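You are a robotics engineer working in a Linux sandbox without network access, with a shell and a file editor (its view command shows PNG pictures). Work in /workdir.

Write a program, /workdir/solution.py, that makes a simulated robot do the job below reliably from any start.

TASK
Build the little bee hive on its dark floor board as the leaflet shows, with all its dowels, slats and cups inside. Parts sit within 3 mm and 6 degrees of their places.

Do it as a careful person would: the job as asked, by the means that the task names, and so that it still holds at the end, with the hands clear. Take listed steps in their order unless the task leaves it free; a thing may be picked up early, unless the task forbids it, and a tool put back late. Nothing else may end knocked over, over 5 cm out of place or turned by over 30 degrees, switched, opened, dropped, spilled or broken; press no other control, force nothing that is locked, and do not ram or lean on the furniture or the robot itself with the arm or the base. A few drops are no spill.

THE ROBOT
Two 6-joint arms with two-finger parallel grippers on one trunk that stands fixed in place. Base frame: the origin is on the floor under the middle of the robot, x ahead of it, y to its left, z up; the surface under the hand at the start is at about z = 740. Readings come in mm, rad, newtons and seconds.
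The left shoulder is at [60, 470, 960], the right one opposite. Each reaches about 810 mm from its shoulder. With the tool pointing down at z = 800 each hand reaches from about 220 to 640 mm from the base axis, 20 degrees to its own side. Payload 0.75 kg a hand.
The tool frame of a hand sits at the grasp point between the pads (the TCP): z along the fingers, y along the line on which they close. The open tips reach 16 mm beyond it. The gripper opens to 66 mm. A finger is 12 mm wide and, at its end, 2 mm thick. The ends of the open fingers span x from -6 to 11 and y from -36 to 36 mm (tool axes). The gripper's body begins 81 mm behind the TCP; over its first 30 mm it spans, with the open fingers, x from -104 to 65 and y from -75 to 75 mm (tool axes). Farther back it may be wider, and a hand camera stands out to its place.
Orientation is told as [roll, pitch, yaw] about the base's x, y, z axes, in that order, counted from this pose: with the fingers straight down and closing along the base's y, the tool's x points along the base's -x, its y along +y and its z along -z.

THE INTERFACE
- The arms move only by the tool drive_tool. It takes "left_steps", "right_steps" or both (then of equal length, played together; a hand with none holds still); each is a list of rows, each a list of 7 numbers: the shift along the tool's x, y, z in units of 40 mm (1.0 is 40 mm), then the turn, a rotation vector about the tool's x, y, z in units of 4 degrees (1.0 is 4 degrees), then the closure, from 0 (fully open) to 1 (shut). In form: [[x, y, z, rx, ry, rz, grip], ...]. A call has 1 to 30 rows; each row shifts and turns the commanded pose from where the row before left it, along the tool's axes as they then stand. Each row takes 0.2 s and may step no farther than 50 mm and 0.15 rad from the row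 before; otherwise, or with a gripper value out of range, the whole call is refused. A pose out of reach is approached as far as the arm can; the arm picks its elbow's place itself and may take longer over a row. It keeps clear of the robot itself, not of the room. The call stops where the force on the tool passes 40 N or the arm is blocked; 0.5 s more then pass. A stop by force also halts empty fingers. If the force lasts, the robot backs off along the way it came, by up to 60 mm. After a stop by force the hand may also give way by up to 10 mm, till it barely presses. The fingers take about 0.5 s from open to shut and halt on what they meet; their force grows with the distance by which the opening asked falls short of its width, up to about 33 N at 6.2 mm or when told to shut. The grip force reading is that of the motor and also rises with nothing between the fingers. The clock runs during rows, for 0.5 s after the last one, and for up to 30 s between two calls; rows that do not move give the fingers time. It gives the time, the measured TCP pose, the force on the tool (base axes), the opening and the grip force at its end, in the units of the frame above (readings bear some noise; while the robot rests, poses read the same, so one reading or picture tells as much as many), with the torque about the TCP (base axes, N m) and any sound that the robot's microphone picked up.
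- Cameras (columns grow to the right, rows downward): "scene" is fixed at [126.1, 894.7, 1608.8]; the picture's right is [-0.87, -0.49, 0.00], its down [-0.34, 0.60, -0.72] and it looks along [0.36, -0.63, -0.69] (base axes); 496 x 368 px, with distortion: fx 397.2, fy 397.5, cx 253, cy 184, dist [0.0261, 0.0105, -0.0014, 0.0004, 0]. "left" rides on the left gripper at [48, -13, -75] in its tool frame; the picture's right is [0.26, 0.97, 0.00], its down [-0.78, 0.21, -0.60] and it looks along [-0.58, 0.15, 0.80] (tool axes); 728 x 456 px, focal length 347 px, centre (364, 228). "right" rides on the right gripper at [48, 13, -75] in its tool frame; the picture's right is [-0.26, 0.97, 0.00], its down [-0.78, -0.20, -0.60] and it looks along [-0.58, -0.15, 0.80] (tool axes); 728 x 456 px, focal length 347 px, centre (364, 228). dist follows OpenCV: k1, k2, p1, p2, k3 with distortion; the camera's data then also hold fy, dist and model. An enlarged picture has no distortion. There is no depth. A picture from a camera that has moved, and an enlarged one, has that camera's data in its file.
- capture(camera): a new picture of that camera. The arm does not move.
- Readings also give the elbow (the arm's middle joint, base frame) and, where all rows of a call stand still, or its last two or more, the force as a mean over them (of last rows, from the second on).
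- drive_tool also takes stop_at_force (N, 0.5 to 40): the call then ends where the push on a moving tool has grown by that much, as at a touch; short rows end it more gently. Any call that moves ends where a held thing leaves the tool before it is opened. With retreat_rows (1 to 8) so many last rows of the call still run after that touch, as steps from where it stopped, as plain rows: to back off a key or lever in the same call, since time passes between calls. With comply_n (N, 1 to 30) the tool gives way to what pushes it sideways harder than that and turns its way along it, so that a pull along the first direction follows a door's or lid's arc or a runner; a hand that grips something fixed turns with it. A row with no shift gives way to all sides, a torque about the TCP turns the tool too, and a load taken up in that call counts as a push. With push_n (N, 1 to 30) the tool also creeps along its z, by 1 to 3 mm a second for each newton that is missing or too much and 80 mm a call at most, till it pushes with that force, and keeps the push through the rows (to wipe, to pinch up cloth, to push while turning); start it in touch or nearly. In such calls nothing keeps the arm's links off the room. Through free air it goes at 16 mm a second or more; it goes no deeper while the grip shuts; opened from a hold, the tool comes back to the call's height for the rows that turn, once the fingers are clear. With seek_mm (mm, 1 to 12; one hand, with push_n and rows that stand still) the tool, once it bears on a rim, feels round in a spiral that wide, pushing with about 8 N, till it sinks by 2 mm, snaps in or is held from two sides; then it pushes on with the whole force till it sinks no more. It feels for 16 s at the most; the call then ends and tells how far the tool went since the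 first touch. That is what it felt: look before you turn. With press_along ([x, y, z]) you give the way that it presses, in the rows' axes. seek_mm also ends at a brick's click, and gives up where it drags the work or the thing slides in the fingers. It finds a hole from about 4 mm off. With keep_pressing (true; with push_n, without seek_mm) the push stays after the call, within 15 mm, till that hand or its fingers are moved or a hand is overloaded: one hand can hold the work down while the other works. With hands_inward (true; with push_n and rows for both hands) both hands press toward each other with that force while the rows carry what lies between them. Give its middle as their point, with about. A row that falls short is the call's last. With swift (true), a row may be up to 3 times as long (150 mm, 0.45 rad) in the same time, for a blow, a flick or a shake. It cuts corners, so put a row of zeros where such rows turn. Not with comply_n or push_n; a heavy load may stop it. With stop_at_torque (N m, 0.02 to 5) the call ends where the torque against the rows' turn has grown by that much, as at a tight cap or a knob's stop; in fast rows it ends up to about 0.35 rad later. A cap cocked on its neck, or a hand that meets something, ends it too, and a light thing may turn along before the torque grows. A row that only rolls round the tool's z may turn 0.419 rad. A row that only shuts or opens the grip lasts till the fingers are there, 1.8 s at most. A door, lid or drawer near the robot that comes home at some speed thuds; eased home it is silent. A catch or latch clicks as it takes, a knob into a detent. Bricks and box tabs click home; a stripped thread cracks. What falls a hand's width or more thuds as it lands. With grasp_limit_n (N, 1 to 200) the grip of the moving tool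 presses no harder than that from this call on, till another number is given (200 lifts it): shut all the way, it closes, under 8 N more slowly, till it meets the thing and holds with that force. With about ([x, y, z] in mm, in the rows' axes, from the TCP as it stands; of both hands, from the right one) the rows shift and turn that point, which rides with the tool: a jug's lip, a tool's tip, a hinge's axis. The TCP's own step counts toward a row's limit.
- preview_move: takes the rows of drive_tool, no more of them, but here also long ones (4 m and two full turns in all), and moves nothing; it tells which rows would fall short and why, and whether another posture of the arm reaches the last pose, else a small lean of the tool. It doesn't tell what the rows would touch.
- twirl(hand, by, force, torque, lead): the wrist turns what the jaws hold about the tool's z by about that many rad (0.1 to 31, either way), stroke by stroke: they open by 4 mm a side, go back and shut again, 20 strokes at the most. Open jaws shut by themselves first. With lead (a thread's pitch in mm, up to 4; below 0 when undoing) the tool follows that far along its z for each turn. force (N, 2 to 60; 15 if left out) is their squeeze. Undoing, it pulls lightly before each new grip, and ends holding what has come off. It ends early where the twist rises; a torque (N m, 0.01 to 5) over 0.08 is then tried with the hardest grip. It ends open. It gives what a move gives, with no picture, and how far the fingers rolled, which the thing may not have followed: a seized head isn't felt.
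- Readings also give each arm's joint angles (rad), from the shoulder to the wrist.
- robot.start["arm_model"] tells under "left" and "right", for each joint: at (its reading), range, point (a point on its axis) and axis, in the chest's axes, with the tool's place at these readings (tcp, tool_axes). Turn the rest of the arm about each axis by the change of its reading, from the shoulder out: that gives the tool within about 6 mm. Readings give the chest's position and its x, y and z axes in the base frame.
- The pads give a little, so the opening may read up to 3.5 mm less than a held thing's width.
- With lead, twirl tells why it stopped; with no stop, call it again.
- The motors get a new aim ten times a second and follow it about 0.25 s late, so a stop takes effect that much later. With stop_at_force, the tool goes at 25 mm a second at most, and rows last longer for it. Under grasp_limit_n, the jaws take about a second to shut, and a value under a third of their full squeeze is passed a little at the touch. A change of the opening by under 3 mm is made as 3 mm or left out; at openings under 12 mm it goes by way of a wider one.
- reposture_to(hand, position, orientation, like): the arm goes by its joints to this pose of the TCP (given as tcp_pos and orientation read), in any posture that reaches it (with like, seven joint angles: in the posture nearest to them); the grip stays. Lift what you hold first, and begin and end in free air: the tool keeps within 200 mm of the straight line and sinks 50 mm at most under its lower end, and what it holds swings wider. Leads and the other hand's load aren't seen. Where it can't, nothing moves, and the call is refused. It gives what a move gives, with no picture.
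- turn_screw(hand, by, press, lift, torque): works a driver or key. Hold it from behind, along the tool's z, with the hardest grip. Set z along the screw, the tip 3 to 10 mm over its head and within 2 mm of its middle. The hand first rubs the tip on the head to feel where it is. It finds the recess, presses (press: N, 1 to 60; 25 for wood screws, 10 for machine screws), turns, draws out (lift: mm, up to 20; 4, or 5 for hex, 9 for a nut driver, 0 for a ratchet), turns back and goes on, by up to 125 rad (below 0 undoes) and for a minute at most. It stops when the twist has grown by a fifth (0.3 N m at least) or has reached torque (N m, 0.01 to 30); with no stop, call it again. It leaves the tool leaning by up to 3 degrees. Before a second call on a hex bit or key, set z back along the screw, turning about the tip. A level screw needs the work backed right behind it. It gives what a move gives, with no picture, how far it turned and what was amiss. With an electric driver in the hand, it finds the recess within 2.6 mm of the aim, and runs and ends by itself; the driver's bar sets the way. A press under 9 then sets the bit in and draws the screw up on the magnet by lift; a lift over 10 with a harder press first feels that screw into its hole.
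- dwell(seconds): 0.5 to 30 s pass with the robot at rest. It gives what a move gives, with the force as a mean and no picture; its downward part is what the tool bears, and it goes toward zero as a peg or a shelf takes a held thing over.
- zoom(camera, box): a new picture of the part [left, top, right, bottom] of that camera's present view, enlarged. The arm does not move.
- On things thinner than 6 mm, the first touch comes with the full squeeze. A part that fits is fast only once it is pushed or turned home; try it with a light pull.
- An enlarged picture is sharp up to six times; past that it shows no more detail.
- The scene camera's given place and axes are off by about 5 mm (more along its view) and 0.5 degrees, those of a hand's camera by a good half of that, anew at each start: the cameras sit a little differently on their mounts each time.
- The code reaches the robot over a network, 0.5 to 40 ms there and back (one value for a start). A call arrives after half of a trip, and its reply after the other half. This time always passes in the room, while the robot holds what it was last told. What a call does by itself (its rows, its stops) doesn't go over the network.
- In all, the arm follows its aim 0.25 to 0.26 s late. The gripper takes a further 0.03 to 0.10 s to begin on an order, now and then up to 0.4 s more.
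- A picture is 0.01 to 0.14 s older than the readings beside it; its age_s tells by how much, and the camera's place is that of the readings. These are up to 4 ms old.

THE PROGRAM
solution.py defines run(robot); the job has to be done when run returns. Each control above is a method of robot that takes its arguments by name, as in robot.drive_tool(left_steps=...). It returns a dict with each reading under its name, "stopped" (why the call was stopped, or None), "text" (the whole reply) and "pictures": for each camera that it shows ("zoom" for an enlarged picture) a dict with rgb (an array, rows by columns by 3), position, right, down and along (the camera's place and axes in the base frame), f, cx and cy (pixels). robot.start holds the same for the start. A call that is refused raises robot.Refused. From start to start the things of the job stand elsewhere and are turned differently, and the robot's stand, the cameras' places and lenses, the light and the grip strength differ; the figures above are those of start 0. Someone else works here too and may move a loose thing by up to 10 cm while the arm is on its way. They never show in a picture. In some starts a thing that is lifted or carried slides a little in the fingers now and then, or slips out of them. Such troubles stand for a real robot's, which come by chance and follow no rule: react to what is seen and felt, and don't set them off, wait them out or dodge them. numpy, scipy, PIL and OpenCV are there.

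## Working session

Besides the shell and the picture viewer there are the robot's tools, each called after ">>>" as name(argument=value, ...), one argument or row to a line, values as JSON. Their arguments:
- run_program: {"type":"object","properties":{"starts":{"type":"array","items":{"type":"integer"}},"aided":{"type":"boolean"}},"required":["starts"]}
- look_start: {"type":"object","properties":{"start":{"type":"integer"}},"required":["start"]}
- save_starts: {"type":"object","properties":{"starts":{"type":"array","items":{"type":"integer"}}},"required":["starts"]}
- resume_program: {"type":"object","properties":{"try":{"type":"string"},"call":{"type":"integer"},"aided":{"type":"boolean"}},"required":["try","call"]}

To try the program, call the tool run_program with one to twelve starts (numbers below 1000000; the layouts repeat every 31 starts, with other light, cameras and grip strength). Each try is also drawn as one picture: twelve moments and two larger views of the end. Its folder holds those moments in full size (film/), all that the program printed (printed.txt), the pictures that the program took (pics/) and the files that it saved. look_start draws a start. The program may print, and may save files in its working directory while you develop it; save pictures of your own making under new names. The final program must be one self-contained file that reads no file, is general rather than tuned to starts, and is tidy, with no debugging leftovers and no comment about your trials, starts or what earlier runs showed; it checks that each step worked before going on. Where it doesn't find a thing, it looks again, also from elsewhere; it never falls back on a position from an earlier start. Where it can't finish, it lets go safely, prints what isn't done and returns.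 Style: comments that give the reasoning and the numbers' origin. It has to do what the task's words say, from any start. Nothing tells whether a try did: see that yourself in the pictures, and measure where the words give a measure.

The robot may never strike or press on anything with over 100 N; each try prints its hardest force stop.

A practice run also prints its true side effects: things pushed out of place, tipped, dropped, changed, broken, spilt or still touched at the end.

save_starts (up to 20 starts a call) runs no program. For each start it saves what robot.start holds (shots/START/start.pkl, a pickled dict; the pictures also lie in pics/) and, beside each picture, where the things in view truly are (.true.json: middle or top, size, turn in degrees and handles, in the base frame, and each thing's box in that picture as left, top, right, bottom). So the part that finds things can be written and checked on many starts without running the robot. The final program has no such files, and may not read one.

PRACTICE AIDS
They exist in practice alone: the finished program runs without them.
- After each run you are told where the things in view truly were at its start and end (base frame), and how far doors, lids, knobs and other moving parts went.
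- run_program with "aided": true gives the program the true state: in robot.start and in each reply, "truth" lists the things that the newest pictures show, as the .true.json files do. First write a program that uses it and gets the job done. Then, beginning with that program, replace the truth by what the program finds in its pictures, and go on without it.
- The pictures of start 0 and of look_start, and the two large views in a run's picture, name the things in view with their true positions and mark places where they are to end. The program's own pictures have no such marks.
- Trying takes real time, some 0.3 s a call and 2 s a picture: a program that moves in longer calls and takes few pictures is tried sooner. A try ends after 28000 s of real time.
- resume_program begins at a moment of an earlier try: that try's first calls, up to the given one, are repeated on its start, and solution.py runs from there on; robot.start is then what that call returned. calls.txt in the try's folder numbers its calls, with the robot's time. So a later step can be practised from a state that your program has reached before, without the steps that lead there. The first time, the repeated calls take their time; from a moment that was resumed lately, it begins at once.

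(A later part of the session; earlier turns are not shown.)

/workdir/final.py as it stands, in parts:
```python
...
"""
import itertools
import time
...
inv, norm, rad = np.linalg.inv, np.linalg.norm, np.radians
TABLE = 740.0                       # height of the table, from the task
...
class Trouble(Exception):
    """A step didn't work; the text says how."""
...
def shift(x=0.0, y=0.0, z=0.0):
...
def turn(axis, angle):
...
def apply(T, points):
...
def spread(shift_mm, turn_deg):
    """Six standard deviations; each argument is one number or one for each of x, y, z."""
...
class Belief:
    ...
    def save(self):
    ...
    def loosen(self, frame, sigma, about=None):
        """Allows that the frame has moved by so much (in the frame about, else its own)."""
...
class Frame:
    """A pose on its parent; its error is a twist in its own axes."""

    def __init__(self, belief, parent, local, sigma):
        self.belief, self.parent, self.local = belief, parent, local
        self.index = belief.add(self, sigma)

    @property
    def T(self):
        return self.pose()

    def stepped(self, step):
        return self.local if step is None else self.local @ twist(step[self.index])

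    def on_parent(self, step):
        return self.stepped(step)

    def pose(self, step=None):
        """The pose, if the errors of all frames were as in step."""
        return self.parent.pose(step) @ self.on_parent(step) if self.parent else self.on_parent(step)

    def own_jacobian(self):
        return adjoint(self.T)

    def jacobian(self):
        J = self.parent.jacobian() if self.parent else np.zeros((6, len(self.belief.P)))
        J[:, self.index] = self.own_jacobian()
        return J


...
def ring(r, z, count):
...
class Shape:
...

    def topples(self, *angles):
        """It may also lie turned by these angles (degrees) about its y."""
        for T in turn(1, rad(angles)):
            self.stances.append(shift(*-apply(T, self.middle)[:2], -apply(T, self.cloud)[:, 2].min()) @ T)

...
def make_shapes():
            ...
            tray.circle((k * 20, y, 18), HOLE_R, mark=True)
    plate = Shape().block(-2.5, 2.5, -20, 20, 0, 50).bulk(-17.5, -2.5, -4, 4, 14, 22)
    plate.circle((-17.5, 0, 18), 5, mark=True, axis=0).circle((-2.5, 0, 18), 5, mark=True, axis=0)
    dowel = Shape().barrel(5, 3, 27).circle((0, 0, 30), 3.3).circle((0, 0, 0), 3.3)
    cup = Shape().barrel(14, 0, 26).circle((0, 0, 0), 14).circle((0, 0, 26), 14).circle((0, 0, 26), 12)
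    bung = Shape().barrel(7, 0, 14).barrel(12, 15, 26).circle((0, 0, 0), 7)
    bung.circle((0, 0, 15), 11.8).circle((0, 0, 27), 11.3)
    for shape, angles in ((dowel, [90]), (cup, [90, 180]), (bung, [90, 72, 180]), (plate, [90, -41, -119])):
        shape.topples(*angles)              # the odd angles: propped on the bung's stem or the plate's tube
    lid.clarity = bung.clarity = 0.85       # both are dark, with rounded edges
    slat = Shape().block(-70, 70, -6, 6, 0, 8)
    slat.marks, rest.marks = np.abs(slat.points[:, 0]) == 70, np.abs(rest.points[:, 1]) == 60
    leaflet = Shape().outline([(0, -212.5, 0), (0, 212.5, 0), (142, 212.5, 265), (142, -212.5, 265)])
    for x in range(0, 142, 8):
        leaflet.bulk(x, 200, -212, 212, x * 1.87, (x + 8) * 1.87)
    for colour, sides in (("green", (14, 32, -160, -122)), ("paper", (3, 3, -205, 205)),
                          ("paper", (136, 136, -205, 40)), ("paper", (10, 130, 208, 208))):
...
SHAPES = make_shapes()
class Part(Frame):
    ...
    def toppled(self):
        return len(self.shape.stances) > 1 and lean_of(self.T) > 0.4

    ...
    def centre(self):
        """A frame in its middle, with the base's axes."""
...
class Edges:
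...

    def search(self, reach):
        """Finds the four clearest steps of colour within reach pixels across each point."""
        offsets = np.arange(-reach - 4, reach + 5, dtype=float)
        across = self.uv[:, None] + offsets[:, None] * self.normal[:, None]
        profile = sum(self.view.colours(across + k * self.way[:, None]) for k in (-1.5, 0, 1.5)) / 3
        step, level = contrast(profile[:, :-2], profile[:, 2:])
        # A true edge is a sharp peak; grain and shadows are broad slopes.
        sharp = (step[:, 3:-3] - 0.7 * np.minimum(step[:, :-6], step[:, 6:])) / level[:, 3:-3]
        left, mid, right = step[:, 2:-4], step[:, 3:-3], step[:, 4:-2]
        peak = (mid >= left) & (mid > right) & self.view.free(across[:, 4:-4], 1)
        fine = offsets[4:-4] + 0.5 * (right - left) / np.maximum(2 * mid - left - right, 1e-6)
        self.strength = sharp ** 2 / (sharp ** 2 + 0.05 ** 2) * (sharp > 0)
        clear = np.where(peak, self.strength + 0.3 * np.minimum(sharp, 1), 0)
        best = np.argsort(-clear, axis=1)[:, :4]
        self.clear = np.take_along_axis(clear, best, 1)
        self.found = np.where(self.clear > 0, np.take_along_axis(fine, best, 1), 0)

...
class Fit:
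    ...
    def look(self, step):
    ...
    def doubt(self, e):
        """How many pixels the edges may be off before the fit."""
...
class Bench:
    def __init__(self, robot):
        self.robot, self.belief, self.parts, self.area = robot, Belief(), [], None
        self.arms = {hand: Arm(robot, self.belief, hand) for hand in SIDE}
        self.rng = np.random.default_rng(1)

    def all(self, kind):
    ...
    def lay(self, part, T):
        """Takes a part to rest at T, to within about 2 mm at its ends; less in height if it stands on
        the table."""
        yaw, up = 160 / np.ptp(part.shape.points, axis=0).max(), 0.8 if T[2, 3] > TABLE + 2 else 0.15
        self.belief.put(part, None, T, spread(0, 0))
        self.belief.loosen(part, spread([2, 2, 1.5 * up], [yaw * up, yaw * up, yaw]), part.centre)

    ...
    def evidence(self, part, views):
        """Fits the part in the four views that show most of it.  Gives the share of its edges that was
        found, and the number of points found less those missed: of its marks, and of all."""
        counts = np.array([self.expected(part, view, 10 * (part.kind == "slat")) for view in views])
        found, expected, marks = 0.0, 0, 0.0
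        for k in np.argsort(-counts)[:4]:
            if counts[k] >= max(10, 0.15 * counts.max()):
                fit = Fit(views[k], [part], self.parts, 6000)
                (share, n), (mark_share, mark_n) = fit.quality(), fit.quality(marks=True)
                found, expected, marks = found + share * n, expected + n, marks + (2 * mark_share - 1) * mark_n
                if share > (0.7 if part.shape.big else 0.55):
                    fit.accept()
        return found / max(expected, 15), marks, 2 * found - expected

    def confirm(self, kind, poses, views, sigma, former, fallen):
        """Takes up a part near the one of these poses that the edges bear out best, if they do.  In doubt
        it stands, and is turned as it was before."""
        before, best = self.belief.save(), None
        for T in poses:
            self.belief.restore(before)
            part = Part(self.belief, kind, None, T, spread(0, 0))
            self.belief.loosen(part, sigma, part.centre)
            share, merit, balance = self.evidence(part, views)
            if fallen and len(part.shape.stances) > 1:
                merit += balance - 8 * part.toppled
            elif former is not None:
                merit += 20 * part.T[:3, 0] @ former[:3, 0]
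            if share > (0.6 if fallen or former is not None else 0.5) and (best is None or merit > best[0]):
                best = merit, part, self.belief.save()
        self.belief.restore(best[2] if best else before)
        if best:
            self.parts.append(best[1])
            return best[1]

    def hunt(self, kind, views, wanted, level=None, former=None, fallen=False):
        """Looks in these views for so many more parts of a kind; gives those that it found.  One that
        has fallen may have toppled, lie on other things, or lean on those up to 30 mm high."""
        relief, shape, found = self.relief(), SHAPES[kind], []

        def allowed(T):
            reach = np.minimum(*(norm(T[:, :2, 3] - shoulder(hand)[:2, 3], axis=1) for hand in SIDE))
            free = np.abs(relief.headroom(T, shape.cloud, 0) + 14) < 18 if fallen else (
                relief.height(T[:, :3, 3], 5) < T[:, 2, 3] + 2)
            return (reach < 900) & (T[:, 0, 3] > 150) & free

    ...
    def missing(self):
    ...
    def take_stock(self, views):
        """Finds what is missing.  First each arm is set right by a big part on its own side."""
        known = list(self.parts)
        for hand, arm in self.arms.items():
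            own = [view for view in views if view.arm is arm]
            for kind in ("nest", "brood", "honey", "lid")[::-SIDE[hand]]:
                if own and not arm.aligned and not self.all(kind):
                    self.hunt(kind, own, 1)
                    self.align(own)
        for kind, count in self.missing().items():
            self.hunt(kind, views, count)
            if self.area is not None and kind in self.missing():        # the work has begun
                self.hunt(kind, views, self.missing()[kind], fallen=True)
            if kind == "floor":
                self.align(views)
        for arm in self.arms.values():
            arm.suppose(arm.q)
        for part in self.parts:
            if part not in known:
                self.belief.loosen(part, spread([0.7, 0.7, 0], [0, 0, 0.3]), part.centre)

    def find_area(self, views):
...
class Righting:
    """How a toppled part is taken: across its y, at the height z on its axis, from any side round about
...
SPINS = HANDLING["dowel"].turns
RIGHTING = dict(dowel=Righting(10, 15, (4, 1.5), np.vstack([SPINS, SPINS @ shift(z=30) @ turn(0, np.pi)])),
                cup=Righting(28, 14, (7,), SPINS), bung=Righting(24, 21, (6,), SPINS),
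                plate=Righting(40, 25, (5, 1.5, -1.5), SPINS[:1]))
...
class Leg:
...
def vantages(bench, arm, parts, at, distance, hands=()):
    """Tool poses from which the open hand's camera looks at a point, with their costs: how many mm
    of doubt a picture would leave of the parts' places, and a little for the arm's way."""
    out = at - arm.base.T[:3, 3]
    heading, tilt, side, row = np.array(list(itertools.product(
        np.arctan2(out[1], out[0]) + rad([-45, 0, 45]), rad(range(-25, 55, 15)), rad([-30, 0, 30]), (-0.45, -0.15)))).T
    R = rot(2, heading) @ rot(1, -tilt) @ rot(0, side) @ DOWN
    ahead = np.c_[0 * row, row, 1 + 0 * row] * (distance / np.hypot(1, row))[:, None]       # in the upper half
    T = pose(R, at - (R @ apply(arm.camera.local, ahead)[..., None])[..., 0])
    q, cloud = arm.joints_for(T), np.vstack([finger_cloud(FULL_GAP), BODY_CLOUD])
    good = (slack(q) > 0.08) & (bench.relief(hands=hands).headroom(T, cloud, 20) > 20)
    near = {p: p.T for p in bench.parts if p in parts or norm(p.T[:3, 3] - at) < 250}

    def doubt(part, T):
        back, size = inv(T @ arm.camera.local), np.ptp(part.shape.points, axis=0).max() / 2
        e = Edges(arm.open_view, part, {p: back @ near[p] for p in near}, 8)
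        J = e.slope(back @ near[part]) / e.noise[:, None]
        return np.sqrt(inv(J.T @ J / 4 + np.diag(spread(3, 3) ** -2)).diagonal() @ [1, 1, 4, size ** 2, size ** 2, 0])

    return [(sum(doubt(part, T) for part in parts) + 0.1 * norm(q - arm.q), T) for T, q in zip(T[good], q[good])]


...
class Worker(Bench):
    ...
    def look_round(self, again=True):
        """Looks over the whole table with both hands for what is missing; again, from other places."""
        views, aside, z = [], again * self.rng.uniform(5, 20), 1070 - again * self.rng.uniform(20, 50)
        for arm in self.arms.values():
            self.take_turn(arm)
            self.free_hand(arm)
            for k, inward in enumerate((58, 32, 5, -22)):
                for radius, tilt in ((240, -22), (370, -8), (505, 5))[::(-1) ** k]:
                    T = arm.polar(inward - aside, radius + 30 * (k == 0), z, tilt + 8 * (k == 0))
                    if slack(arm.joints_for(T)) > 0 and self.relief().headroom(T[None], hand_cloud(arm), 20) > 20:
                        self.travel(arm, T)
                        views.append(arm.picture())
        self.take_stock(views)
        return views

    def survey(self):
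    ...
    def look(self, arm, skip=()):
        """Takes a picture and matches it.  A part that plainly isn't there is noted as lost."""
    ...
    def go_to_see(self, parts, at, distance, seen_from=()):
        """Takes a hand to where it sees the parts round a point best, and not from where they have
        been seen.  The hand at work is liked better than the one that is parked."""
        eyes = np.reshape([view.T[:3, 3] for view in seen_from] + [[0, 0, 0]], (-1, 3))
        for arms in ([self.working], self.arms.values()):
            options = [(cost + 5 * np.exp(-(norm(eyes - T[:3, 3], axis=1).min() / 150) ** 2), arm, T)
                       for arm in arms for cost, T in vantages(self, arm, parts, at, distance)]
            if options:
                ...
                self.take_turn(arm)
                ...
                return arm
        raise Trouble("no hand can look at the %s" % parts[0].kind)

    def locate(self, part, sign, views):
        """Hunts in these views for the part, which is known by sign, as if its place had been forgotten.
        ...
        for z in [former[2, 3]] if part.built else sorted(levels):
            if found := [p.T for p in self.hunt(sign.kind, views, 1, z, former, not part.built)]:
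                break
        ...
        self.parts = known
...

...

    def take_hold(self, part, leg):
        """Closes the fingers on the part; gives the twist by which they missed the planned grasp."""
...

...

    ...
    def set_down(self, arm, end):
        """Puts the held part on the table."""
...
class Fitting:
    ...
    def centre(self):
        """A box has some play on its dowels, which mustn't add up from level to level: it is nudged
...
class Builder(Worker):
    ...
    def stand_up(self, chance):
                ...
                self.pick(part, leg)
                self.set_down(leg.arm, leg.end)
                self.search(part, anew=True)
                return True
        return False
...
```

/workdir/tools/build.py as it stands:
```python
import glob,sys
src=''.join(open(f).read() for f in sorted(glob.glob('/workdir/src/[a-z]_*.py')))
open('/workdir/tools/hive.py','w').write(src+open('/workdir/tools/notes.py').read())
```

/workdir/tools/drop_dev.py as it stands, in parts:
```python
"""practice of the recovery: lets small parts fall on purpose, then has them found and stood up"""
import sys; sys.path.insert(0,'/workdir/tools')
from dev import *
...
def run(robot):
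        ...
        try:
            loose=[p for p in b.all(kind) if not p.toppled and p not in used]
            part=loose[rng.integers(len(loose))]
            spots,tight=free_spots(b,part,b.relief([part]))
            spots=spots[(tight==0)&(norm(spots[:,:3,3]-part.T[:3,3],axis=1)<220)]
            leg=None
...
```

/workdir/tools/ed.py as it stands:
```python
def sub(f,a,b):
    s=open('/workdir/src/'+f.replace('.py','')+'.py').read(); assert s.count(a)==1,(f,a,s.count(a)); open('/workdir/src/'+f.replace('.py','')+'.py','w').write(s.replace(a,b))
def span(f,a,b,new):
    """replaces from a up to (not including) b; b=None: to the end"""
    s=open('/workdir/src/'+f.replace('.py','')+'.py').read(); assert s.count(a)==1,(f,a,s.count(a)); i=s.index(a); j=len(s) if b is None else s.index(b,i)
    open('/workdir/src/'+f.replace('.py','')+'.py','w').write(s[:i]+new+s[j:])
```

View /workdir/view/a.png

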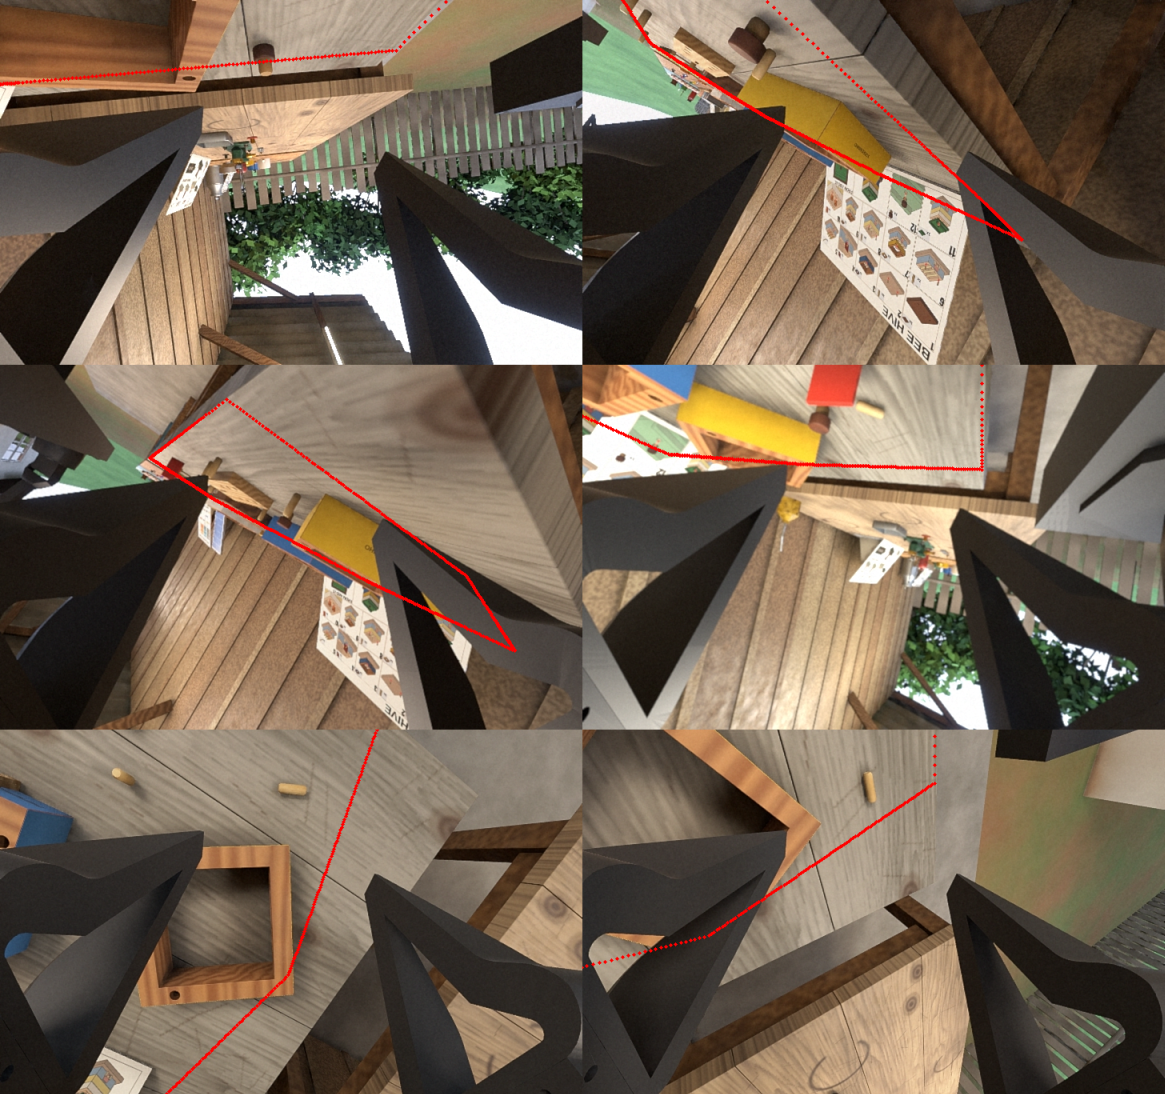

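```bash
cd /workdir && cat > /tmp/e5.py <<'E'
import sys; sys.path.insert(0,'/workdir/tools')
from ed import *
sub('c_shapes','-apply(T, self.cloud)[:, 2].min()) @ T)','-apply(T, outline)[:, 2].min()) @ T)')
sub('c_shapes','''        for T in turn(1, rad(angles)):
''','''        outline = np.vstack([self.cloud, self.points])
        for T in turn(1, rad(angles)):
''')
sub('c_shapes','''    def topples(self''','''    @property
    def topples(self):
        return len(self.stances) > 1

    def may_lie(self''')
sub('c_shapes','shape.topples(*angles)   ','shape.may_lie(*angles)   ')
sub('c_shapes','return len(self.shape.stances) > 1 and lean_of','return self.shape.topples and lean_of')
sub('c_shapes','''    @property
    def big(self)''','''    @property
    def big(self)''')
sub('g_bench','''self.parts, self.area = robot, Belief(), [], None
''','''self.parts, self.area = robot, Belief(), [], None
        self.decoys = []        # places where something looked like a small part, but only from afar
''')
sub('g_bench','''        yaw, up = 160 / np.ptp(part.shape.points, axis=0).max(), 0.8 if T[2, 3] > TABLE + 2 else 0.15
''','''        flat = any((np.abs((T - shift(z=TABLE) @ stance)[2, 2:]) < [0.07, 2]).all() for stance in part.shape.stances)
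        yaw, up = 160 / np.ptp(part.shape.points, axis=0).max(), 0.15 if flat else 0.8
''')
sub('g_bench','less in height if it stands on\n        the table.','less in height if it rests flat\n        on the table.')
sub('g_bench','''        found, and the number of points found less those missed: of its marks, and of all."""''','''        found, and the number of points found less those missed: of its marks, and of all."""''')
sub('g_bench','def confirm(self, kind, poses, views, sigma, former, fallen):','def confirm(self, kind, poses, views, sigma, former, fallen, sure):')
sub('g_bench','''        it stands, and is turned as it was before."""''','''        it stands, and is turned as it was before.  To be sure of it takes many points, not just a good share."""''')
sub('g_bench','''        before, best = self.belief.save(), None
        for T in poses:''','''        before, best, small = self.belief.save(), None, fallen and SHAPES[kind].topples
        least = 0.6 if sure or not small and (fallen or former is not None) else 0.5
        for T in poses:''')
sub('g_bench','''            if fallen and len(part.shape.stances) > 1:
''','''            if small:
''')
sub('g_bench','''if share > (0.6 if fallen or former is not None else 0.5) and (best''','''if share > least and (balance > 25 or not sure) and (best''')
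sub('g_bench','level=None, former=None, fallen=False):','level=None, former=None, fallen=False, sure=False):')
sub('g_bench','''            return (reach < 900)''','''            for decoy in self.decoys:
                free &= norm(apply(T, [shape.middle])[:, 0] - decoy, axis=1) > 25
            return (reach < 900)''')
sub('g_bench','sigma, former, fallen):\n                    found','sigma, former, fallen, sure):\n                    found')
sub('g_bench','''        """Finds what is missing.  First''','''        """Finds what is missing, and gives that.  First''')
sub('g_bench','''        for part in self.parts:
            if part not in known:
                self.belief.loosen(part, spread([0.7, 0.7, 0], [0, 0, 0.3]), part.centre)
''','''        for part in self.parts[known:]:
            self.belief.loosen(part, spread([0.7, 0.7, 0], [0, 0, 0.3]), part.centre)
        return self.parts[known:]
''')
sub('g_bench','known = list(self.parts)','known = len(self.parts)')
sub('h_plan','bung=Righting(24, 21, (6,), SPINS)','bung=Righting(24, 21, (6, 2), SPINS)')
sub('h_plan','''of doubt a picture would leave of the parts' places, and a little for the arm's way."""''','''of doubt a picture would leave of the parts' places, and a little for the arm's way.  With no
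    parts given, the steepest views are best: in those, things hide one another least."""''')
sub('h_plan','''    return [(sum(doubt(part, T) for part in parts) + 0.1 * norm(q - arm.q), T) for T, q in zip(T[good], q[good])]''',
'''    def slant(T):
        return norm((T @ arm.camera.local)[:2, 3] - at[:2]) / distance

    return [((sum(doubt(part, T) for part in parts) or 4 * slant(T)) + 0.1 * norm(q - arm.q), T)
            for T, q in zip(T[good], q[good])]''')
sub('i_skills','''        self.take_stock(views)
        return views
''','''        for part in self.take_stock(views):
            if self.area is not None and not self.examine(part):
                self.parts.remove(part)
        return views
''')
sub('i_skills','raise Trouble("no hand can look at the %s" % parts[0].kind)','raise Trouble("no hand can get a look at the work")')
sub('i_skills','def locate(self, part, sign, views):','def locate(self, part, sign, views, sure=False):')
sub('i_skills','z, former, not part.built)]:','z, former, not part.built, sure)]:')
span('i_skills','    def search(self','    def take_hold(','''    def examine(self, part):
        """From afar, grain and shadows can pass for a small part, and how it lies is hard to tell.  So it
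        is found once more from close by; tells whether it was."""
        if part.shape.topples and not part.built:
            at, views = part.centre[:3, 3], []
            with contextlib.suppress(Trouble):      # it may lie where no hand gets that close
                for _ in range(2):
                    views.append(self.look(self.go_to_see([], at, 170, views), [part])[0])
            if not (views and self.locate(part, part, views, sure=True)):
                self.decoys.append(at)
                part.lost = True
        return not part.lost

    def search(self, part, anew=False):
        """Finds a lost part, or finds any part anew.  The hive is known by its topmost big part."""
        group = [p for p in self.parts if p.built] if part.built else [part]
        sign = max(group, key=lambda p: (p.shape.big, p.T[2, 3]))
        former, views, self.decoys = sign.T, [], []
        for offset in [(0, 0, 0), (0, 0, 0), *ring(130, 0, 5)]:
            try:
                arm = self.go_to_see([], apply(former, sign.shape.middle) + offset, 330, views)
            except Trouble:
                continue
            views.append(self.look(arm)[0])
            if not (part.lost or anew or self.decoys):
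                return
            for _ in range(3 * (len(views) > 1)):
                if not self.locate(part, sign, views):
                    break
                if self.examine(part):
                    return
            if len(views) > 1 and not (part.lost or self.decoys):
                return
        if part.built:
            raise Trouble("the hive can't be found")
        self.parts.remove(part)
        self.look_round()

''')
sub('a_base','import itertools','import contextlib\nimport itertools')
sub('j_job','''                self.set_down(leg.arm, leg.end)
                self.search(part, anew=True)
                return True''','''                self.set_down(leg.arm, leg.end)
                self.examine(part)
                return True''')
E
python3 /tmp/e5.py && python3 tools/build.py && python3 tools/final.py && grep -n "stances) > 1" src/*.py
sed -i 's/            spots=spots\[(tight==0)/            spots=spots[(tight==0)\&((spots[:,:2,3]@b.area[:,:2].T+b.area[:,2]).max(1)<-95)/; s/            loose=\[p for p in b.all(kind)/            b.persist(lambda s:True,3); loose=[p for p in b.all(kind)/; s/<220)\]/<300)]/' tools/drop_dev.py; cp tools/drop_dev.py solution.py
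```

```text
2291 lines
src/c_shapes.py:59:        return len(self.stances) > 1
src/g_bench.py:113:                if len(stances) > 1:        # colours tell where a small part is, but not how it lies
```

>>> run_program(
  starts=[0,3,7,9],
  aided=true,
)

```text
start 0: the program ran to its end; ended at 620 s after 444 calls; force stops 0; side effects: none; picture: runs/038_start0/film.png
truly, at the start (base frame, mm): nest box middle [560.0, 358.0, 770.0], turned -83.0 degrees; brood box middle [562.0, 583.0, 765.0], turned 46.0 degrees; honey box middle [553.0, -85.0, 762.0], turned -94.0 degrees; hive lid middle [664.0, -291.0, 759.0], turned 109.0 degrees; hive dowel middle [295.0, 409.0, 755.0], turned 66.0 degrees; hive dowel middle [354.0, 120.0, 755.0], turned -124.0 degrees; hive dowel middle [282.0, 331.0, 755.0], turned 144.0 degrees; hive dowel middle [328.0, 192.0, 755.0], turned 146.0 degrees; hive dowel middle [673.0, 140.0, 755.0], turned 144.0 degrees; hive dowel middle [423.0, 298.0, 755.0], turned -6.0 degrees; entrance plate middle [350.0, 462.0, 765.0], turned 173.0 degrees; bamboo slat middle [368.0, -52.0, 756.0], turned -93.0 degrees; bamboo slat middle [366.0, -93.0, 756.0], turned -93.0 degrees; bamboo slat middle [364.0, -134.0, 756.0], turned -93.0 degrees; feeder cup middle [438.0, -220.0, 753.0], turned -124.0 degrees; feeder cup middle [343.0, -224.0, 753.0], turned 143.0 degrees
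truly, at the end (base frame, mm): nest box middle [560.0, 358.0, 770.0], turned -83.0 degrees; brood box middle [562.0, 583.0, 765.0], turned 46.0 degrees; honey box middle [553.0, -85.0, 762.0], turned -94.0 degrees; hive lid middle [664.0, -291.0, 759.0], turned 109.0 degrees; hive dowel middle [354.0, 120.0, 755.0], turned -124.0 degrees; hive dowel middle [294.0, 207.0, 745.0], turned 0.0 degrees; hive dowel middle [343.0, 207.0, 755.0], turned 147.0 degrees; hive dowel middle [673.0, 140.0, 755.0], turned 144.0 degrees; entrance plate middle [312.0, 567.0, 760.0], turned -108.0 degrees; bamboo slat middle [368.0, -52.0, 756.0], turned -93.0 degrees; bamboo slat middle [366.0, -93.0, 756.0], turned -93.0 degrees; bamboo slat middle [364.0, -134.0, 756.0], turned -93.0 degrees; feeder cup middle [438.0, -220.0, 753.0], turned -124.0 degrees; feeder cup middle [334.0, -266.0, 753.0], turned -46.0 degrees; vent bung middle [435.0, 611.0, 754.0], turned -77.0 degrees

start 3: the program ran to its end; ended at 815 s after 532 calls; force stops 0; side effects: none; picture: runs/038_start3/film.png
truly, at the start (base frame, mm): nest box middle [611.0, 231.0, 770.0], turned -5.0 degrees; brood box middle [569.0, 453.0, 765.0], turned 158.0 degrees; honey box middle [582.0, -189.0, 762.0], turned -94.0 degrees; hive lid middle [626.0, -421.0, 759.0], turned -67.0 degrees; hive dowel middle [327.0, 342.0, 755.0], turned -167.0 degrees; hive dowel middle [357.0, 340.0, 755.0], turned 132.0 degrees; hive dowel middle [413.0, 98.0, 755.0], turned 21.0 degrees; hive dowel middle [425.0, 424.0, 755.0], turned 41.0 degrees; hive dowel middle [336.0, 261.0, 755.0], turned 129.0 degrees; hive dowel middle [311.0, -75.0, 755.0], turned 179.0 degrees; entrance plate middle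 [410.0, 353.0, 765.0], turned 0.0 degrees; bamboo slat middle [408.0, -149.0, 756.0], turned -105.0 degrees; bamboo slat middle [397.0, -188.0, 756.0], turned -105.0 degrees; bamboo slat middle [386.0, -228.0, 756.0], turned -105.0 degrees; feeder cup middle [461.0, -415.0, 753.0], turned 97.0 degrees; feeder cup middle [465.0, -319.0, 753.0], turned 55.0 degrees
truly, at the end (base frame, mm): nest box middle [611.0, 231.0, 770.0], turned -5.0 degrees; brood box middle [569.0, 453.0, 765.0], turned 158.0 degrees; honey box middle [582.0, -189.0, 762.0], turned -94.0 degrees; hive lid middle [626.0, -421.0, 759.0], turned -67.0 degrees; hive dowel middle [567.0, 585.0, 755.0], turned 86.0 degrees; hive dowel middle [357.0, 340.0, 755.0], turned 132.0 degrees; hive dowel middle [413.0, 98.0, 755.0], turned 21.0 degrees; hive dowel middle [468.0, 433.0, 745.0], turned 161.0 degrees; hive dowel middle [544.0, 353.0, 745.0], turned -84.0 degrees; entrance plate middle [439.0, 563.0, 765.0], turned -93.0 degrees; bamboo slat middle [408.0, -149.0, 756.0], turned -105.0 degrees; bamboo slat middle [397.0, -188.0, 756.0], turned -105.0 degrees; bamboo slat middle [386.0, -228.0, 756.0], turned -105.0 degrees; feeder cup middle [425.0, -411.0, 753.0], turned -153.0 degrees; feeder cup middle [556.0, -321.0, 753.0], turned 59.0 degrees; vent bung middle [399.0, 539.0, 754.0], turned -153.0 degrees

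start 7: the program ran to its end; ended at 775 s after 526 calls; force stops 0; side effects: none; picture: runs/038_start7/film.png
truly, at the start (base frame, mm): nest box middle [635.0, 286.0, 770.0], turned 168.0 degrees; brood box middle [519.0, 529.0, 765.0], turned -149.0 degrees; honey box middle [593.0, -166.0, 762.0], turned -6.0 degrees; hive lid middle [567.0, -438.0, 759.0], turned 68.0 degrees; hive dowel middle [351.0, 323.0, 755.0], turned 85.0 degrees; hive dowel middle [345.0, 385.0, 755.0], turned -141.0 degrees; hive dowel middle [322.0, 526.0, 755.0], turned -135.0 degrees; hive dowel middle [408.0, 152.0, 755.0], turned 142.0 degrees; hive dowel middle [391.0, 53.0, 755.0], turned -105.0 degrees; hive dowel middle [503.0, 244.0, 755.0], turned 158.0 degrees; entrance plate middle [338.0, 68.0, 765.0], turned 53.0 degrees; bamboo slat middle [405.0, -79.0, 756.0], turned -90.0 degrees; bamboo slat middle [405.0, -120.0, 756.0], turned -90.0 degrees; bamboo slat middle [405.0, -162.0, 756.0], turned -90.0 degrees; feeder cup middle [420.0, -324.0, 753.0], turned 59.0 degrees; feeder cup middle [421.0, -261.0, 753.0], turned 94.0 degrees
truly, at the end (base frame, mm): nest box middle [635.0, 286.0, 770.0], turned 168.0 degrees; brood box middle [519.0, 529.0, 765.0], turned -149.0 degrees; honey box middle [593.0, -166.0, 762.0], turned -6.0 degrees; hive lid middle [567.0, -438.0, 759.0], turned 68.0 degrees; hive dowel middle [351.0, 323.0, 755.0], turned 85.0 degrees; hive dowel middle [334.0, 179.0, 755.0], turned -88.0 degrees; hive dowel middle [409.0, 489.0, 755.0], turned 164.0 degrees; hive dowel middle [408.0, 152.0, 755.0], turned 142.0 degrees; hive dowel middle [383.0, -363.0, 755.0], turned 57.0 degrees; hive dowel middle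 [503.0, 244.0, 755.0], turned 158.0 degrees; entrance plate middle [515.0, 356.0, 760.0], turned 160.0 degrees; feeder cup middle [432.0, -364.0, 753.0], turned -99.0 degrees; feeder cup middle [421.0, -261.0, 753.0], turned 94.0 degrees; vent bung middle [527.0, 371.0, 754.0], turned 170.0 degrees

start 9: the program ran to its end; ended at 662 s after 448 calls; force stops 0; side effects: none; picture: runs/038_start9/film.png
truly, at the start (base frame, mm): nest box middle [601.0, 338.0, 770.0], turned -83.0 degrees; brood box middle [531.0, 589.0, 765.0], turned 35.0 degrees; honey box middle [596.0, -128.0, 762.0], turned -88.0 degrees; hive lid middle [584.0, -365.0, 759.0], turned 30.0 degrees; hive dowel middle [453.0, 438.0, 755.0], turned 34.0 degrees; hive dowel middle [301.0, 267.0, 755.0], turned 83.0 degrees; hive dowel middle [276.0, 384.0, 755.0], turned -75.0 degrees; hive dowel middle [301.0, 233.0, 755.0], turned -140.0 degrees; hive dowel middle [641.0, 104.0, 755.0], turned -52.0 degrees; entrance plate middle [283.0, 106.0, 765.0], turned 127.0 degrees; bamboo slat middle [326.0, -34.0, 756.0], turned -90.0 degrees; bamboo slat middle [326.0, -75.0, 756.0], turned -90.0 degrees; bamboo slat middle [327.0, -117.0, 756.0], turned -90.0 degrees; feeder cup middle [310.0, -176.0, 753.0], turned 71.0 degrees; feeder cup middle [345.0, -274.0, 753.0], turned -81.0 degrees; vent bung middle [354.0, 135.0, 754.0], turned -130.0 degrees
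truly, at the end (base frame, mm): nest box middle [601.0, 338.0, 770.0], turned -83.0 degrees; brood box middle [531.0, 589.0, 765.0], turned 35.0 degrees; honey box middle [596.0, -128.0, 762.0], turned -88.0 degrees; hive lid middle [584.0, -365.0, 759.0], turned 30.0 degrees; hive dowel middle [453.0, 438.0, 755.0], turned 34.0 degrees; hive dowel middle [478.0, 400.0, 745.0], turned 38.0 degrees; hive dowel middle [366.0, 535.0, 755.0], turned 41.0 degrees; hive dowel middle [641.0, 104.0, 755.0], turned -52.0 degrees; bamboo slat middle [326.0, -34.0, 756.0], turned -89.0 degrees; bamboo slat middle [326.0, -75.0, 756.0], turned -91.0 degrees; bamboo slat middle [327.0, -117.0, 756.0], turned -90.0 degrees; vent bung middle [434.0, -152.0, 754.0], turned -104.0 degrees
```

```bash
cd /workdir; for s in 0 3 7 9; do echo == $s; grep -a "DROPPED\|TROUBLE\|LEG\|FOUND\|RESULT\|EXC\|Error\|Trouble:" runs/038_start$s/log.txt | sed 's/\(FOUND [a-z]*\) \[[^]]*\]/\1/; s/Righting //; s/  */ /g; s/\.0\([],)]\)/\1/g' | cut -c1-215| head -75; done
```

```text
== 0
138 DROPPED dowel [343.9 85.8 799.2] [([354, 120, 755], -124, 0, [740, 770]), ([363, 64, 745], -140, 90, [739, 751]), ([328, 192, 755], 146, 0, [740, 770])]
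146 FOUND dowel [325.7 -30.9 748.9] lean 102.0
152 FOUND dowel [322.3 -61.8 747.5] lean 98.6
153 RESULT dowel True [323.4 -47.0 745.2] lean 99 calls 12 [([363, 64, 745], -140, 90, [739, 751])]
169 DROPPED cup [ 343.1 -247.0 787.5] [([438, -220, 753], -124, 0, [740, 766]), ([334, -266, 753], -46, 0, [740, 766])]
177 FOUND cup [ 333.3 -267.8 740] lean 0.1
183 FOUND cup [ 333.6 -268.1 740] lean 0.0
184 RESULT cup True [ 333.6 -268.1 753] lean 0 calls 12 [([438, -220, 753], -124, 0, [740, 766]), ([334, -266, 753], -46, 0, [740, 766])]
200 DROPPED bung [439.2 465.1 806.2] [([410, 594, 751], -149, 71, [730, 771])]
208 FOUND bung [412.6 604.0 746.7] lean 72.0
214 FOUND bung [412.5 602.6 746.8] lean 72.0
214 LEG bung left cost 2 lean 72 > 0 tilts [-22.0 50] [412.5 602.6 746.8] [439.1 607.6 740]
235 FOUND bung [439.6 607.7 740] lean 0.1
236 RESULT bung True [439.5 607.7 753] lean 0 calls 33 [([435, 611, 754], -77, 0, [740, 768])]
249 DROPPED plate [366.1 537.4 782.8] [([312, 567, 760], -108, 90, [740, 780])]
257 FOUND plate [278.9 555.8 740] lean 0.0
263 FOUND plate [308.1 559.7 739.8] lean 1.3
264 RESULT plate True [310.8 566.1 765] lean 1 calls 12 [([312, 567, 760], -108, 90, [740, 780])]
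279 DROPPED dowel [460.3 465.9 788.8] [([461, 469, 745], -93, 90, [739, 751])]
287 FOUND dowel [449.7 467.7 745] lean 90.0
293 FOUND dowel [478.6 465.4 745.2] lean 90.0
293 LEG dowel left cost 14 lean 90 > 90 tilts [10.0 10] [478.6 465.4 745.2] [390.7 568.9 745]
315 FOUND dowel [390.8 568.1 745.1] lean 90.0
315 LEG dowel left cost 5 lean 90 > 0 tilts [ 50.0 -40] [392.2 598.1 745.1] [391.3 560.2 740]
338 FOUND dowel [573.1 695.6 740] lean 0.0
342 RESULT dowel True [573.1 695.6 755] lean 0 calls 60 []
355 DROPPED dowel [342.5 85.0 789.6] [([354, 120, 755], -124, 0, [740, 770]), ([363, 64, 745], -140, 90, [739, 751]), ([362, 99, 745], -88, 90, [738, 752])]
366 FOUND dowel [347.9 94.7 745] lean 90.0
372 FOUND dowel [378.1 97.2 745] lean 90.0
372 LEG dowel left cost 28 lean 90 > 90 tilts [ 0.0 -0] [378.1 97.2 745] [323.9 194.9 745]
395 FOUND dowel [326.4 195.8 745.1] lean 90.1
395 LEG dowel left cost 6 lean 90 > 0 tilts [-40.1 50] [326.4 195.8 745.1] [343.5 204.2 740]
419 FOUND dowel [373.6 50.1 745] lean 90.1
419 LEG dowel left cost 14 lean 90 > 90 tilts [10.1 10] [373.6 50.1 745] [295.8 219.2 745]
442 FOUND dowel [331.2 292.8 745.4] lean 90.5
443 RESULT dowel True [331.3 277.8 745.2] lean 91 calls 85 [([295, 409, 755], 66, 0, [740, 770]), ([294, 207, 745], 0, 90, [739, 751]), ([343, 207, 755], 147, 0, [740, 770])]
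== 3
86 DROPPED dowel [511.4 348.0 775.3] [([357, 340, 755], 132, 0, [740, 770]), ([425, 424, 755], 41, 0, [740, 770]), ([544, 353, 745], -84, 90, [738, 752])]
96 FOUND dowel [552.1 351.3 745] lean 90.0
102 FOUND dowel [521.2 349.3 745] lean 89.9
103 RESULT dowel True [536.2 350.8 745.1] lean 90 calls 12 [([357, 340, 755], 132, 0, [740, 770]), ([425, 424, 755], 41, 0, [740, 770]), ([544, 353, 745], -84, 90, [738, 752])]
117 DROPPED cup [ 441.3 -389.8 799.6] [([424, -385, 753], -142, 0, [740, 766]), ([465, -319, 753], 55, 0, [740, 766])]
125 FOUND cup [ 415.5 -387.4 740] lean 0.0
131 FOUND cup [ 415.9 -387.4 766.1] lean 180.0
131 LEG cup right cost 7 lean 180 > 90 tilts [ 50.0 -40] [ 415.9 -387.4 766.1] [ 406.9 -402.7 754]
153 FOUND cup [ 549.5 -322.8 740] lean 0.2
159 FOUND cup [ 410.5 -399.4 754] lean 90.0
165 FOUND cup [ 425.7 -419.7 753.9] lean 89.6
165 LEG cup right cost 2 lean 90 > 0 tilts [-39.6 50] [ 425.7 -419.7 753.9] [ 415.2 -412.7 740]
187 FOUND cup [ 416.3 -413.4 740] lean 0.0
188 RESULT cup True [ 549.3 -322.6 752.9] lean 1 calls 68 [([425, -411, 753], -153, 0, [740, 766]), ([556, -321, 753], 59, 0, [740, 766])]
203 DROPPED bung [441.1 466.5 780.6] []
211 FOUND bung [415.1 505.3 767] lean 179.9
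217 FOUND bung [415.5 505.5 767] lean 179.6
217 LEG bung left cost 11 lean 180 > 90 tilts [ 50.0 -40] [415.5 505.5 767] [384.9 525.1 752]
239 FOUND bung [385.1 526.9 752.1] lean 90.1
239 LEG bung left cost 0 lean 90 > 0 tilts [-40.1 50] [385.1 526.9 752.1] [391.3 536.4 740]
261 FOUND bung [392.0 537.1 740] lean 0.0
262 RESULT bung True [392.0 537.1 753] lean 0 calls 56 [([399, 539, 754], -153, 0, [740, 768])]
275 DROPPED plate [391.3 441.6 785] [([423, 424, 750], -159, 90, [740, 760])]
283 FOUND plate [406.2 445.6 742.5] lean 90.0
289 FOUND plate [407.1 445.3 742.4] lean 89.3
289 LEG plate left cost 19 lean 89 > 90 tilts [-30.7 -30] [407.1 445.3 742.4] [375.1 394.0 742.5]
291 TROUBLE something isn't where it was
297 FOUND dowel [455.4 416.6 745] lean 90.0
303 FOUND dowel [455.8 418.2 746.7] lean 86.5
303 LEG plate left cost 18 lean 90 > 90 tilts [20.2 20] [406.6 445.5 742.5] [390.9 440.3 742.5]
332 FOUND plate [390.0 439.3 742.5] lean 90.1
332 LEG plate left cost 9 lean 90 > 0 tilts [-30.1 60] [390.0 439.3 742.5] [463.0 536.4 740]
355 FOUND plate [458.0 571.0 766.4] lean 119.0
355 LEG plate left cost 5 lean 119 > 41 tilts [-29.0 49] [458.0 571.0 766.4] [447.6 552.2 741.7]
378 FOUND plate [448.3 555.1 741.1] lean 39.9
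378 LEG plate left cost 0 lean 40 > 0 tilts [ 19.9 -20] [448.3 555.1 741.1] [439.1 560.2 740]
402 FOUND plate [441.5 564.7 740.3] lean 2.3
403 RESULT plate True [433.0 564.9 765] lean 2 calls 125 [([439, 563, 765], -93, 0, [740, 790])]
417 DROPPED dowel [ 439.6 -319.0 793.1] [([459, -301, 745], -33, 90, [740, 750])]
425 FOUND dowel [ 460.5 -291.8 745] lean 90.0
431 FOUND dowel [ 459.3 -288.5 745.1] lean 90.0
431 LEG dowel right cost 6 lean 90 > 0 tilts [-40.0 50] [ 459.3 -288.5 745.1] [ 510.9 -317.8 740]
454 FOUND dowel [ 537.7 -331.6 747.4] lean 84.8
455 RESULT dowel True [ 548.2 -320.9 748.8] lean 85 calls 35 [([519, -315, 755], -111, 180, [740, 770])]
471 DROPPED dowel [486.9 298.1 782.2] [([498, 307, 745], 91, 90, [739, 751]), ([357, 340, 755], 132, 0, [740, 770]), ([468, 433, 745], 161, 90, [739, 751]), ([544, 353, 745], -84, 90, [738, 752])]
479 FOUND dowel [506.5 306.7 745] lean 90.0
485 FOUND dowel [505.3 305.7 745] lean 90.1
485 LEG dowel left cost 12 lean 90 > 90 tilts [ 0.1 -0] [475.3 305.2 745] [488.2 568.9 745]
507 FOUND dowel [483.3 599.9 745] lean 90.0
507 LEG dowel left cost 4 lean 90 > 0 tilts [-40.0 50] [486.2 570.0 745] [558.7 583.9 740]
530 FOUND dowel [559.7 583.5 740] lean 0.0
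531 RESULT dowel True [559.7 583.5 755] lean 0 calls 57 [([567, 585, 755], 86, 180, [740, 770])]
== 7
84 DROPPED dowel [533.7 395.2 782.6] [([604, 400, 745], 94, 90, [738, 752])]
94 FOUND dowel [625.3 404.2 745] lean 90.1
100 FOUND dowel [596.3 399.5 745.1] lean 90.0
100 LEG dowel left cost 32 lean 90 > 90 tilts [ 9.6 10] [596.3 399.5 745.1] [400.3 500.7 745]
123 FOUND dowel [400.6 502.6 745] lean 89.9
123 LEG dowel left cost 5 lean 90 > 0 tilts [-39.9 50] [400.6 502.6 745] [415.2 489.0 740]
147 FOUND dowel [425.0 583.9 745] lean 90.0
148 RESULT dowel True [437.9 591.6 745] lean 90 calls 59 [([409, 489, 755], 164, 180, [740, 770])]
163 DROPPED cup [ 437.7 -342.8 803.8] [([478, -310, 754], -55, 90, [735, 773]), ([421, -261, 753], 94, 0, [740, 766])]
171 FOUND cup [ 497.3 -301.8 754] lean 90.0
177 FOUND cup [ 474.7 -317.3 754.1] lean 89.9
177 LEG cup right cost 6 lean 90 > 90 tilts [-19.9 -20] [ 474.7 -317.3 754.1] [ 409.5 -306.1 754]
193 TROUBLE the fingers don't get down round the cup
193 LEG cup right cost 6 lean 92 > 90 tilts [-21.6 -20] [ 475.8 -316.6 754.5] [ 438.9 -304.8 754]
216 FOUND cup [ 442.1 -330.9 754] lean 90.0
216 LEG cup right cost 6 lean 90 > 90 tilts [ 0.0 -0] [ 442.1 -330.9 754] [ 442.2 -328.9 754]
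239 FOUND cup [ 437.9 -355.1 753.9] lean 89.7
239 LEG cup right cost 4 lean 90 > 0 tilts [-39.7 50] [ 437.9 -355.1 753.9] [ 439.1 -365.3 740]
266 RESULT cup True [ 440.0 -363.2 753] lean 0 calls 100 [([432, -364, 753], -99, 0, [740, 766]), ([421, -261, 753], 94, 0, [740, 766])]
280 DROPPED bung [630.4 418.8 778.2] [([621, 443, 752], -176, 92, [735, 770])]
289 FOUND bung [628.9 430.4 752] lean 90.0
295 FOUND bung [629.7 429.8 752.1] lean 90.0
295 LEG bung left cost 6 lean 90 > 72 tilts [ 0.0 -18] [629.7 429.8 752.1] [520.4 354.5 746.8]
320 FOUND bung [521.1 355.5 746.8] lean 72.0
320 LEG bung left cost 0 lean 72 > 0 tilts [-32.0 40] [521.1 355.5 746.8] [534.8 370.3 740]
344 FOUND bung [535.3 371.1 740] lean 0.0
345 RESULT bung True [535.3 371.1 753] lean 0 calls 61 [([527, 371, 754], 170, 0, [740, 768])]
358 DROPPED plate [509.7 301.9 778.8] [([515, 356, 760], 160, 90, [740, 780])]
366 FOUND plate [517.5 351.5 735.2] lean 6.6
372 FOUND plate [513.9 351.6 740.3] lean 3.7
373 RESULT plate True [520.7 350.7 765.5] lean 4 calls 12 [([515, 356, 760], 160, 90, [740, 780])]
388 DROPPED dowel [413.6 441.2 788.8] [([351, 323, 755], 85, 0, [740, 770]), ([394, 433, 745], 124, 90, [738, 752]), ([409, 489, 755], 164, 180, [740, 770])]
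396 FOUND dowel [416.0 489.2 740] lean 0.1
402 FOUND dowel [414.2 441.7 745] lean 89.9
402 LEG dowel left cost 6 lean 90 > 0 tilts [-39.9 50] [414.2 441.7 745] [415.2 489.0 740]
405 TROUBLE something isn't where it was
414 FOUND dowel [416.7 489.2 740] lean 0.0
420 FOUND dowel [415.6 489.2 740] lean 0.0
420 LEG dowel left cost 7 lean 90 > 0 tilts [-40.2 50] [413.6 441.3 745] [391.3 560.2 740]
423 TROUBLE something isn't where it was
426 LEG dowel left cost 9 lean 90 > 0 tilts [-40.5 50] [413.5 441.5 745] [343.5 180.5 740]
449 FOUND dowel [341.8 179.5 740] lean 0.0
450 RESULT dowel True [341.8 179.5 755] lean 0 calls 59 [([351, 323, 755], 85, 0, [740, 770]), ([334, 179, 755], -88, 0, [740, 770]), ([408, 152, 755], 142, 0, [740, 770]), ([391, 53, 755], -105, 0, [740, 770])]
465 DROPPED dowel [ 489.9 -224.3 788.1] [([459, -231, 745], 100, 90, [738, 752])]
473 FOUND dowel [ 452.2 -234.0 745] lean 90.0
479 FOUND dowel [ 452.8 -232.7 745.1] lean 90.0
479 LEG dowel right cost 9 lean 90 > 90 tilts [-0.0 -0] [ 482.3 -227.4 745.1] [ 362.4 -303.6 745]
501 FOUND dowel [ 371.6 -331.1 745.1] lean 90.0
501 LEG dowel right cost 4 lean 90 > 0 tilts [-40.0 50] [ 361.8 -302.7 745.1] [ 391.3 -365.3 740]
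524 FOUND dowel [ 390.9 -362.7 740] lean 0.0
525 RESULT dowel True [ 390.9 -362.7 755] lean 0 calls 57 [([383, -363, 755], 57, 0, [740, 770])]
== 9
86 DROPPED dowel [392.7 514.4 807.1] [([453, 438, 755], 34, 0, [740, 770]), ([379, 510, 745], 102, 90, [738, 752])]
94 FOUND dowel [366.7 509.6 745] lean 90.0
100 FOUND dowel [394.8 515.6 745.1] lean 90.0
100 LEG dowel left cost 10 lean 90 > 90 tilts [-0.0 -0] [394.8 515.6 745.1] [374.1 451.9 745]
122 FOUND dowel [361.4 479.1 745.1] lean 90.0
122 LEG dowel left cost 5 lean 90 > 0 tilts [-40.0 50] [374.5 452.1 745.1] [367.4 536.4 740]
145 FOUND dowel [506.0 708.8 795.2] lean 66.0
145 LEG dowel left cost 1 lean 66 > 0 tilts [ 25.6 -40] [506.0 708.8 795.2] [391.3 607.6 740]
147 TROUBLE something isn't where it was
153 FOUND dowel [325.8 897.8 745] lean 90.0
159 FOUND dowel [682.7 916.6 745] lean 90.0
168 FOUND dowel [390.9 915.8 745] lean 90.0
180 FOUND dowel [360.4 513.5 745] lean 90.0
186 FOUND dowel [381.8 407.0 741.4] lean 74.1
187 RESULT dowel True [396.2 406.5 745.6] lean 74 calls 98 [([301, 267, 755], 83, 0, [740, 770]), ([276, 384, 755], -75, 0, [740, 770]), ([366, 535, 755], 41, 0, [740, 770])]
194 EXC Traceback (most recent call last):
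hive.Trouble: the cup isn't between the fingers
201 FOUND cup [ 859.6 -435.0 754] lean 90.0
207 FOUND cup [ 789.0 -534.9 754] lean 90.1
222 DROPPED bung [438.1 -57.2 798.9] [([421, -56, 751], -40, 71, [735, 767])]
230 FOUND bung [436.6 -61.9 746.7] lean 72.0
236 FOUND bung [436.5 -61.6 746.7] lean 71.8
236 LEG bung right cost 6 lean 72 > 0 tilts [-21.8 50] [436.5 -61.6 746.7] [ 439.1 -151.7 740]
260 FOUND bung [ 440.9 -149.5 740] lean 0.0
261 RESULT bung True [ 440.9 -149.5 753] lean 0 calls 36 [([434, -152, 754], -104, 0, [740, 768])]
275 DROPPED plate [459.2 325.4 782.1] [([433, 357, 748], 167, 119, [726, 769])]
283 FOUND plate [433.3 343.2 766.5] lean 119.1
289 FOUND plate [433.7 342.3 766.6] lean 119.5
289 LEG plate left cost 28 lean 120 > 41 tilts [ 39.5 -39] [433.7 342.3 766.6] [309.9 221.0 741.7]
312 FOUND plate [309.4 222.2 740.7] lean 39.4
312 LEG plate left cost 0 lean 39 > 0 tilts [ 9.4 -30] [309.4 222.2 740.7] [295.7 204.2 740]
335 FOUND plate [294.6 204.9 740.1] lean 0.2
336 RESULT plate True [294.4 212.3 765.1] lean 0 calls 58 [([290, 211, 765], -178, 0, [740, 790])]
350 DROPPED dowel [439.1 274.6 801.5] [([453, 438, 755], 34, 0, [740, 770]), ([471, 237, 745], 151, 90, [740, 750])]
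358 FOUND dowel [368.4 536.8 740] lean 0.1
364 FOUND dowel [469.3 228.2 745] lean 90.0
370 FOUND dowel [469.0 226.3 745] lean 90.0
370 LEG dowel left cost 16 lean 90 > 90 tilts [-10.0 -10] [469.0 226.3 745] [295.2 171.8 745]
393 FOUND dowel [290.3 143.4 745.1] lean 90.0
393 LEG dowel left cost 6 lean 90 > 0 tilts [-40.0 50] [289.4 173.4 745.1] [367.4 109.3 740]
416 FOUND dowel [368.3 108.2 740] lean 0.0
417 RESULT dowel True [368.3 108.2 755] lean 0 calls 64 [([363, 106, 755], 156, 180, [740, 770]), ([288, 52, 755], -98, 0, [740, 770])]
431 DROPPED dowel [488.3 392.4 804] [([453, 438, 755], 34, 0, [740, 770]), ([478, 400, 745], 38, 90, [739, 751])]
440 FOUND dowel [367.4 537.7 740] lean 0.0
446 FOUND dowel [368.0 537.1 740] lean 0.0
447 RESULT dowel True [368.0 537.1 755] lean 0 calls 12 [([453, 438, 755], 34, 0, [740, 770]), ([366, 535, 755], 41, 0, [740, 770])]
```

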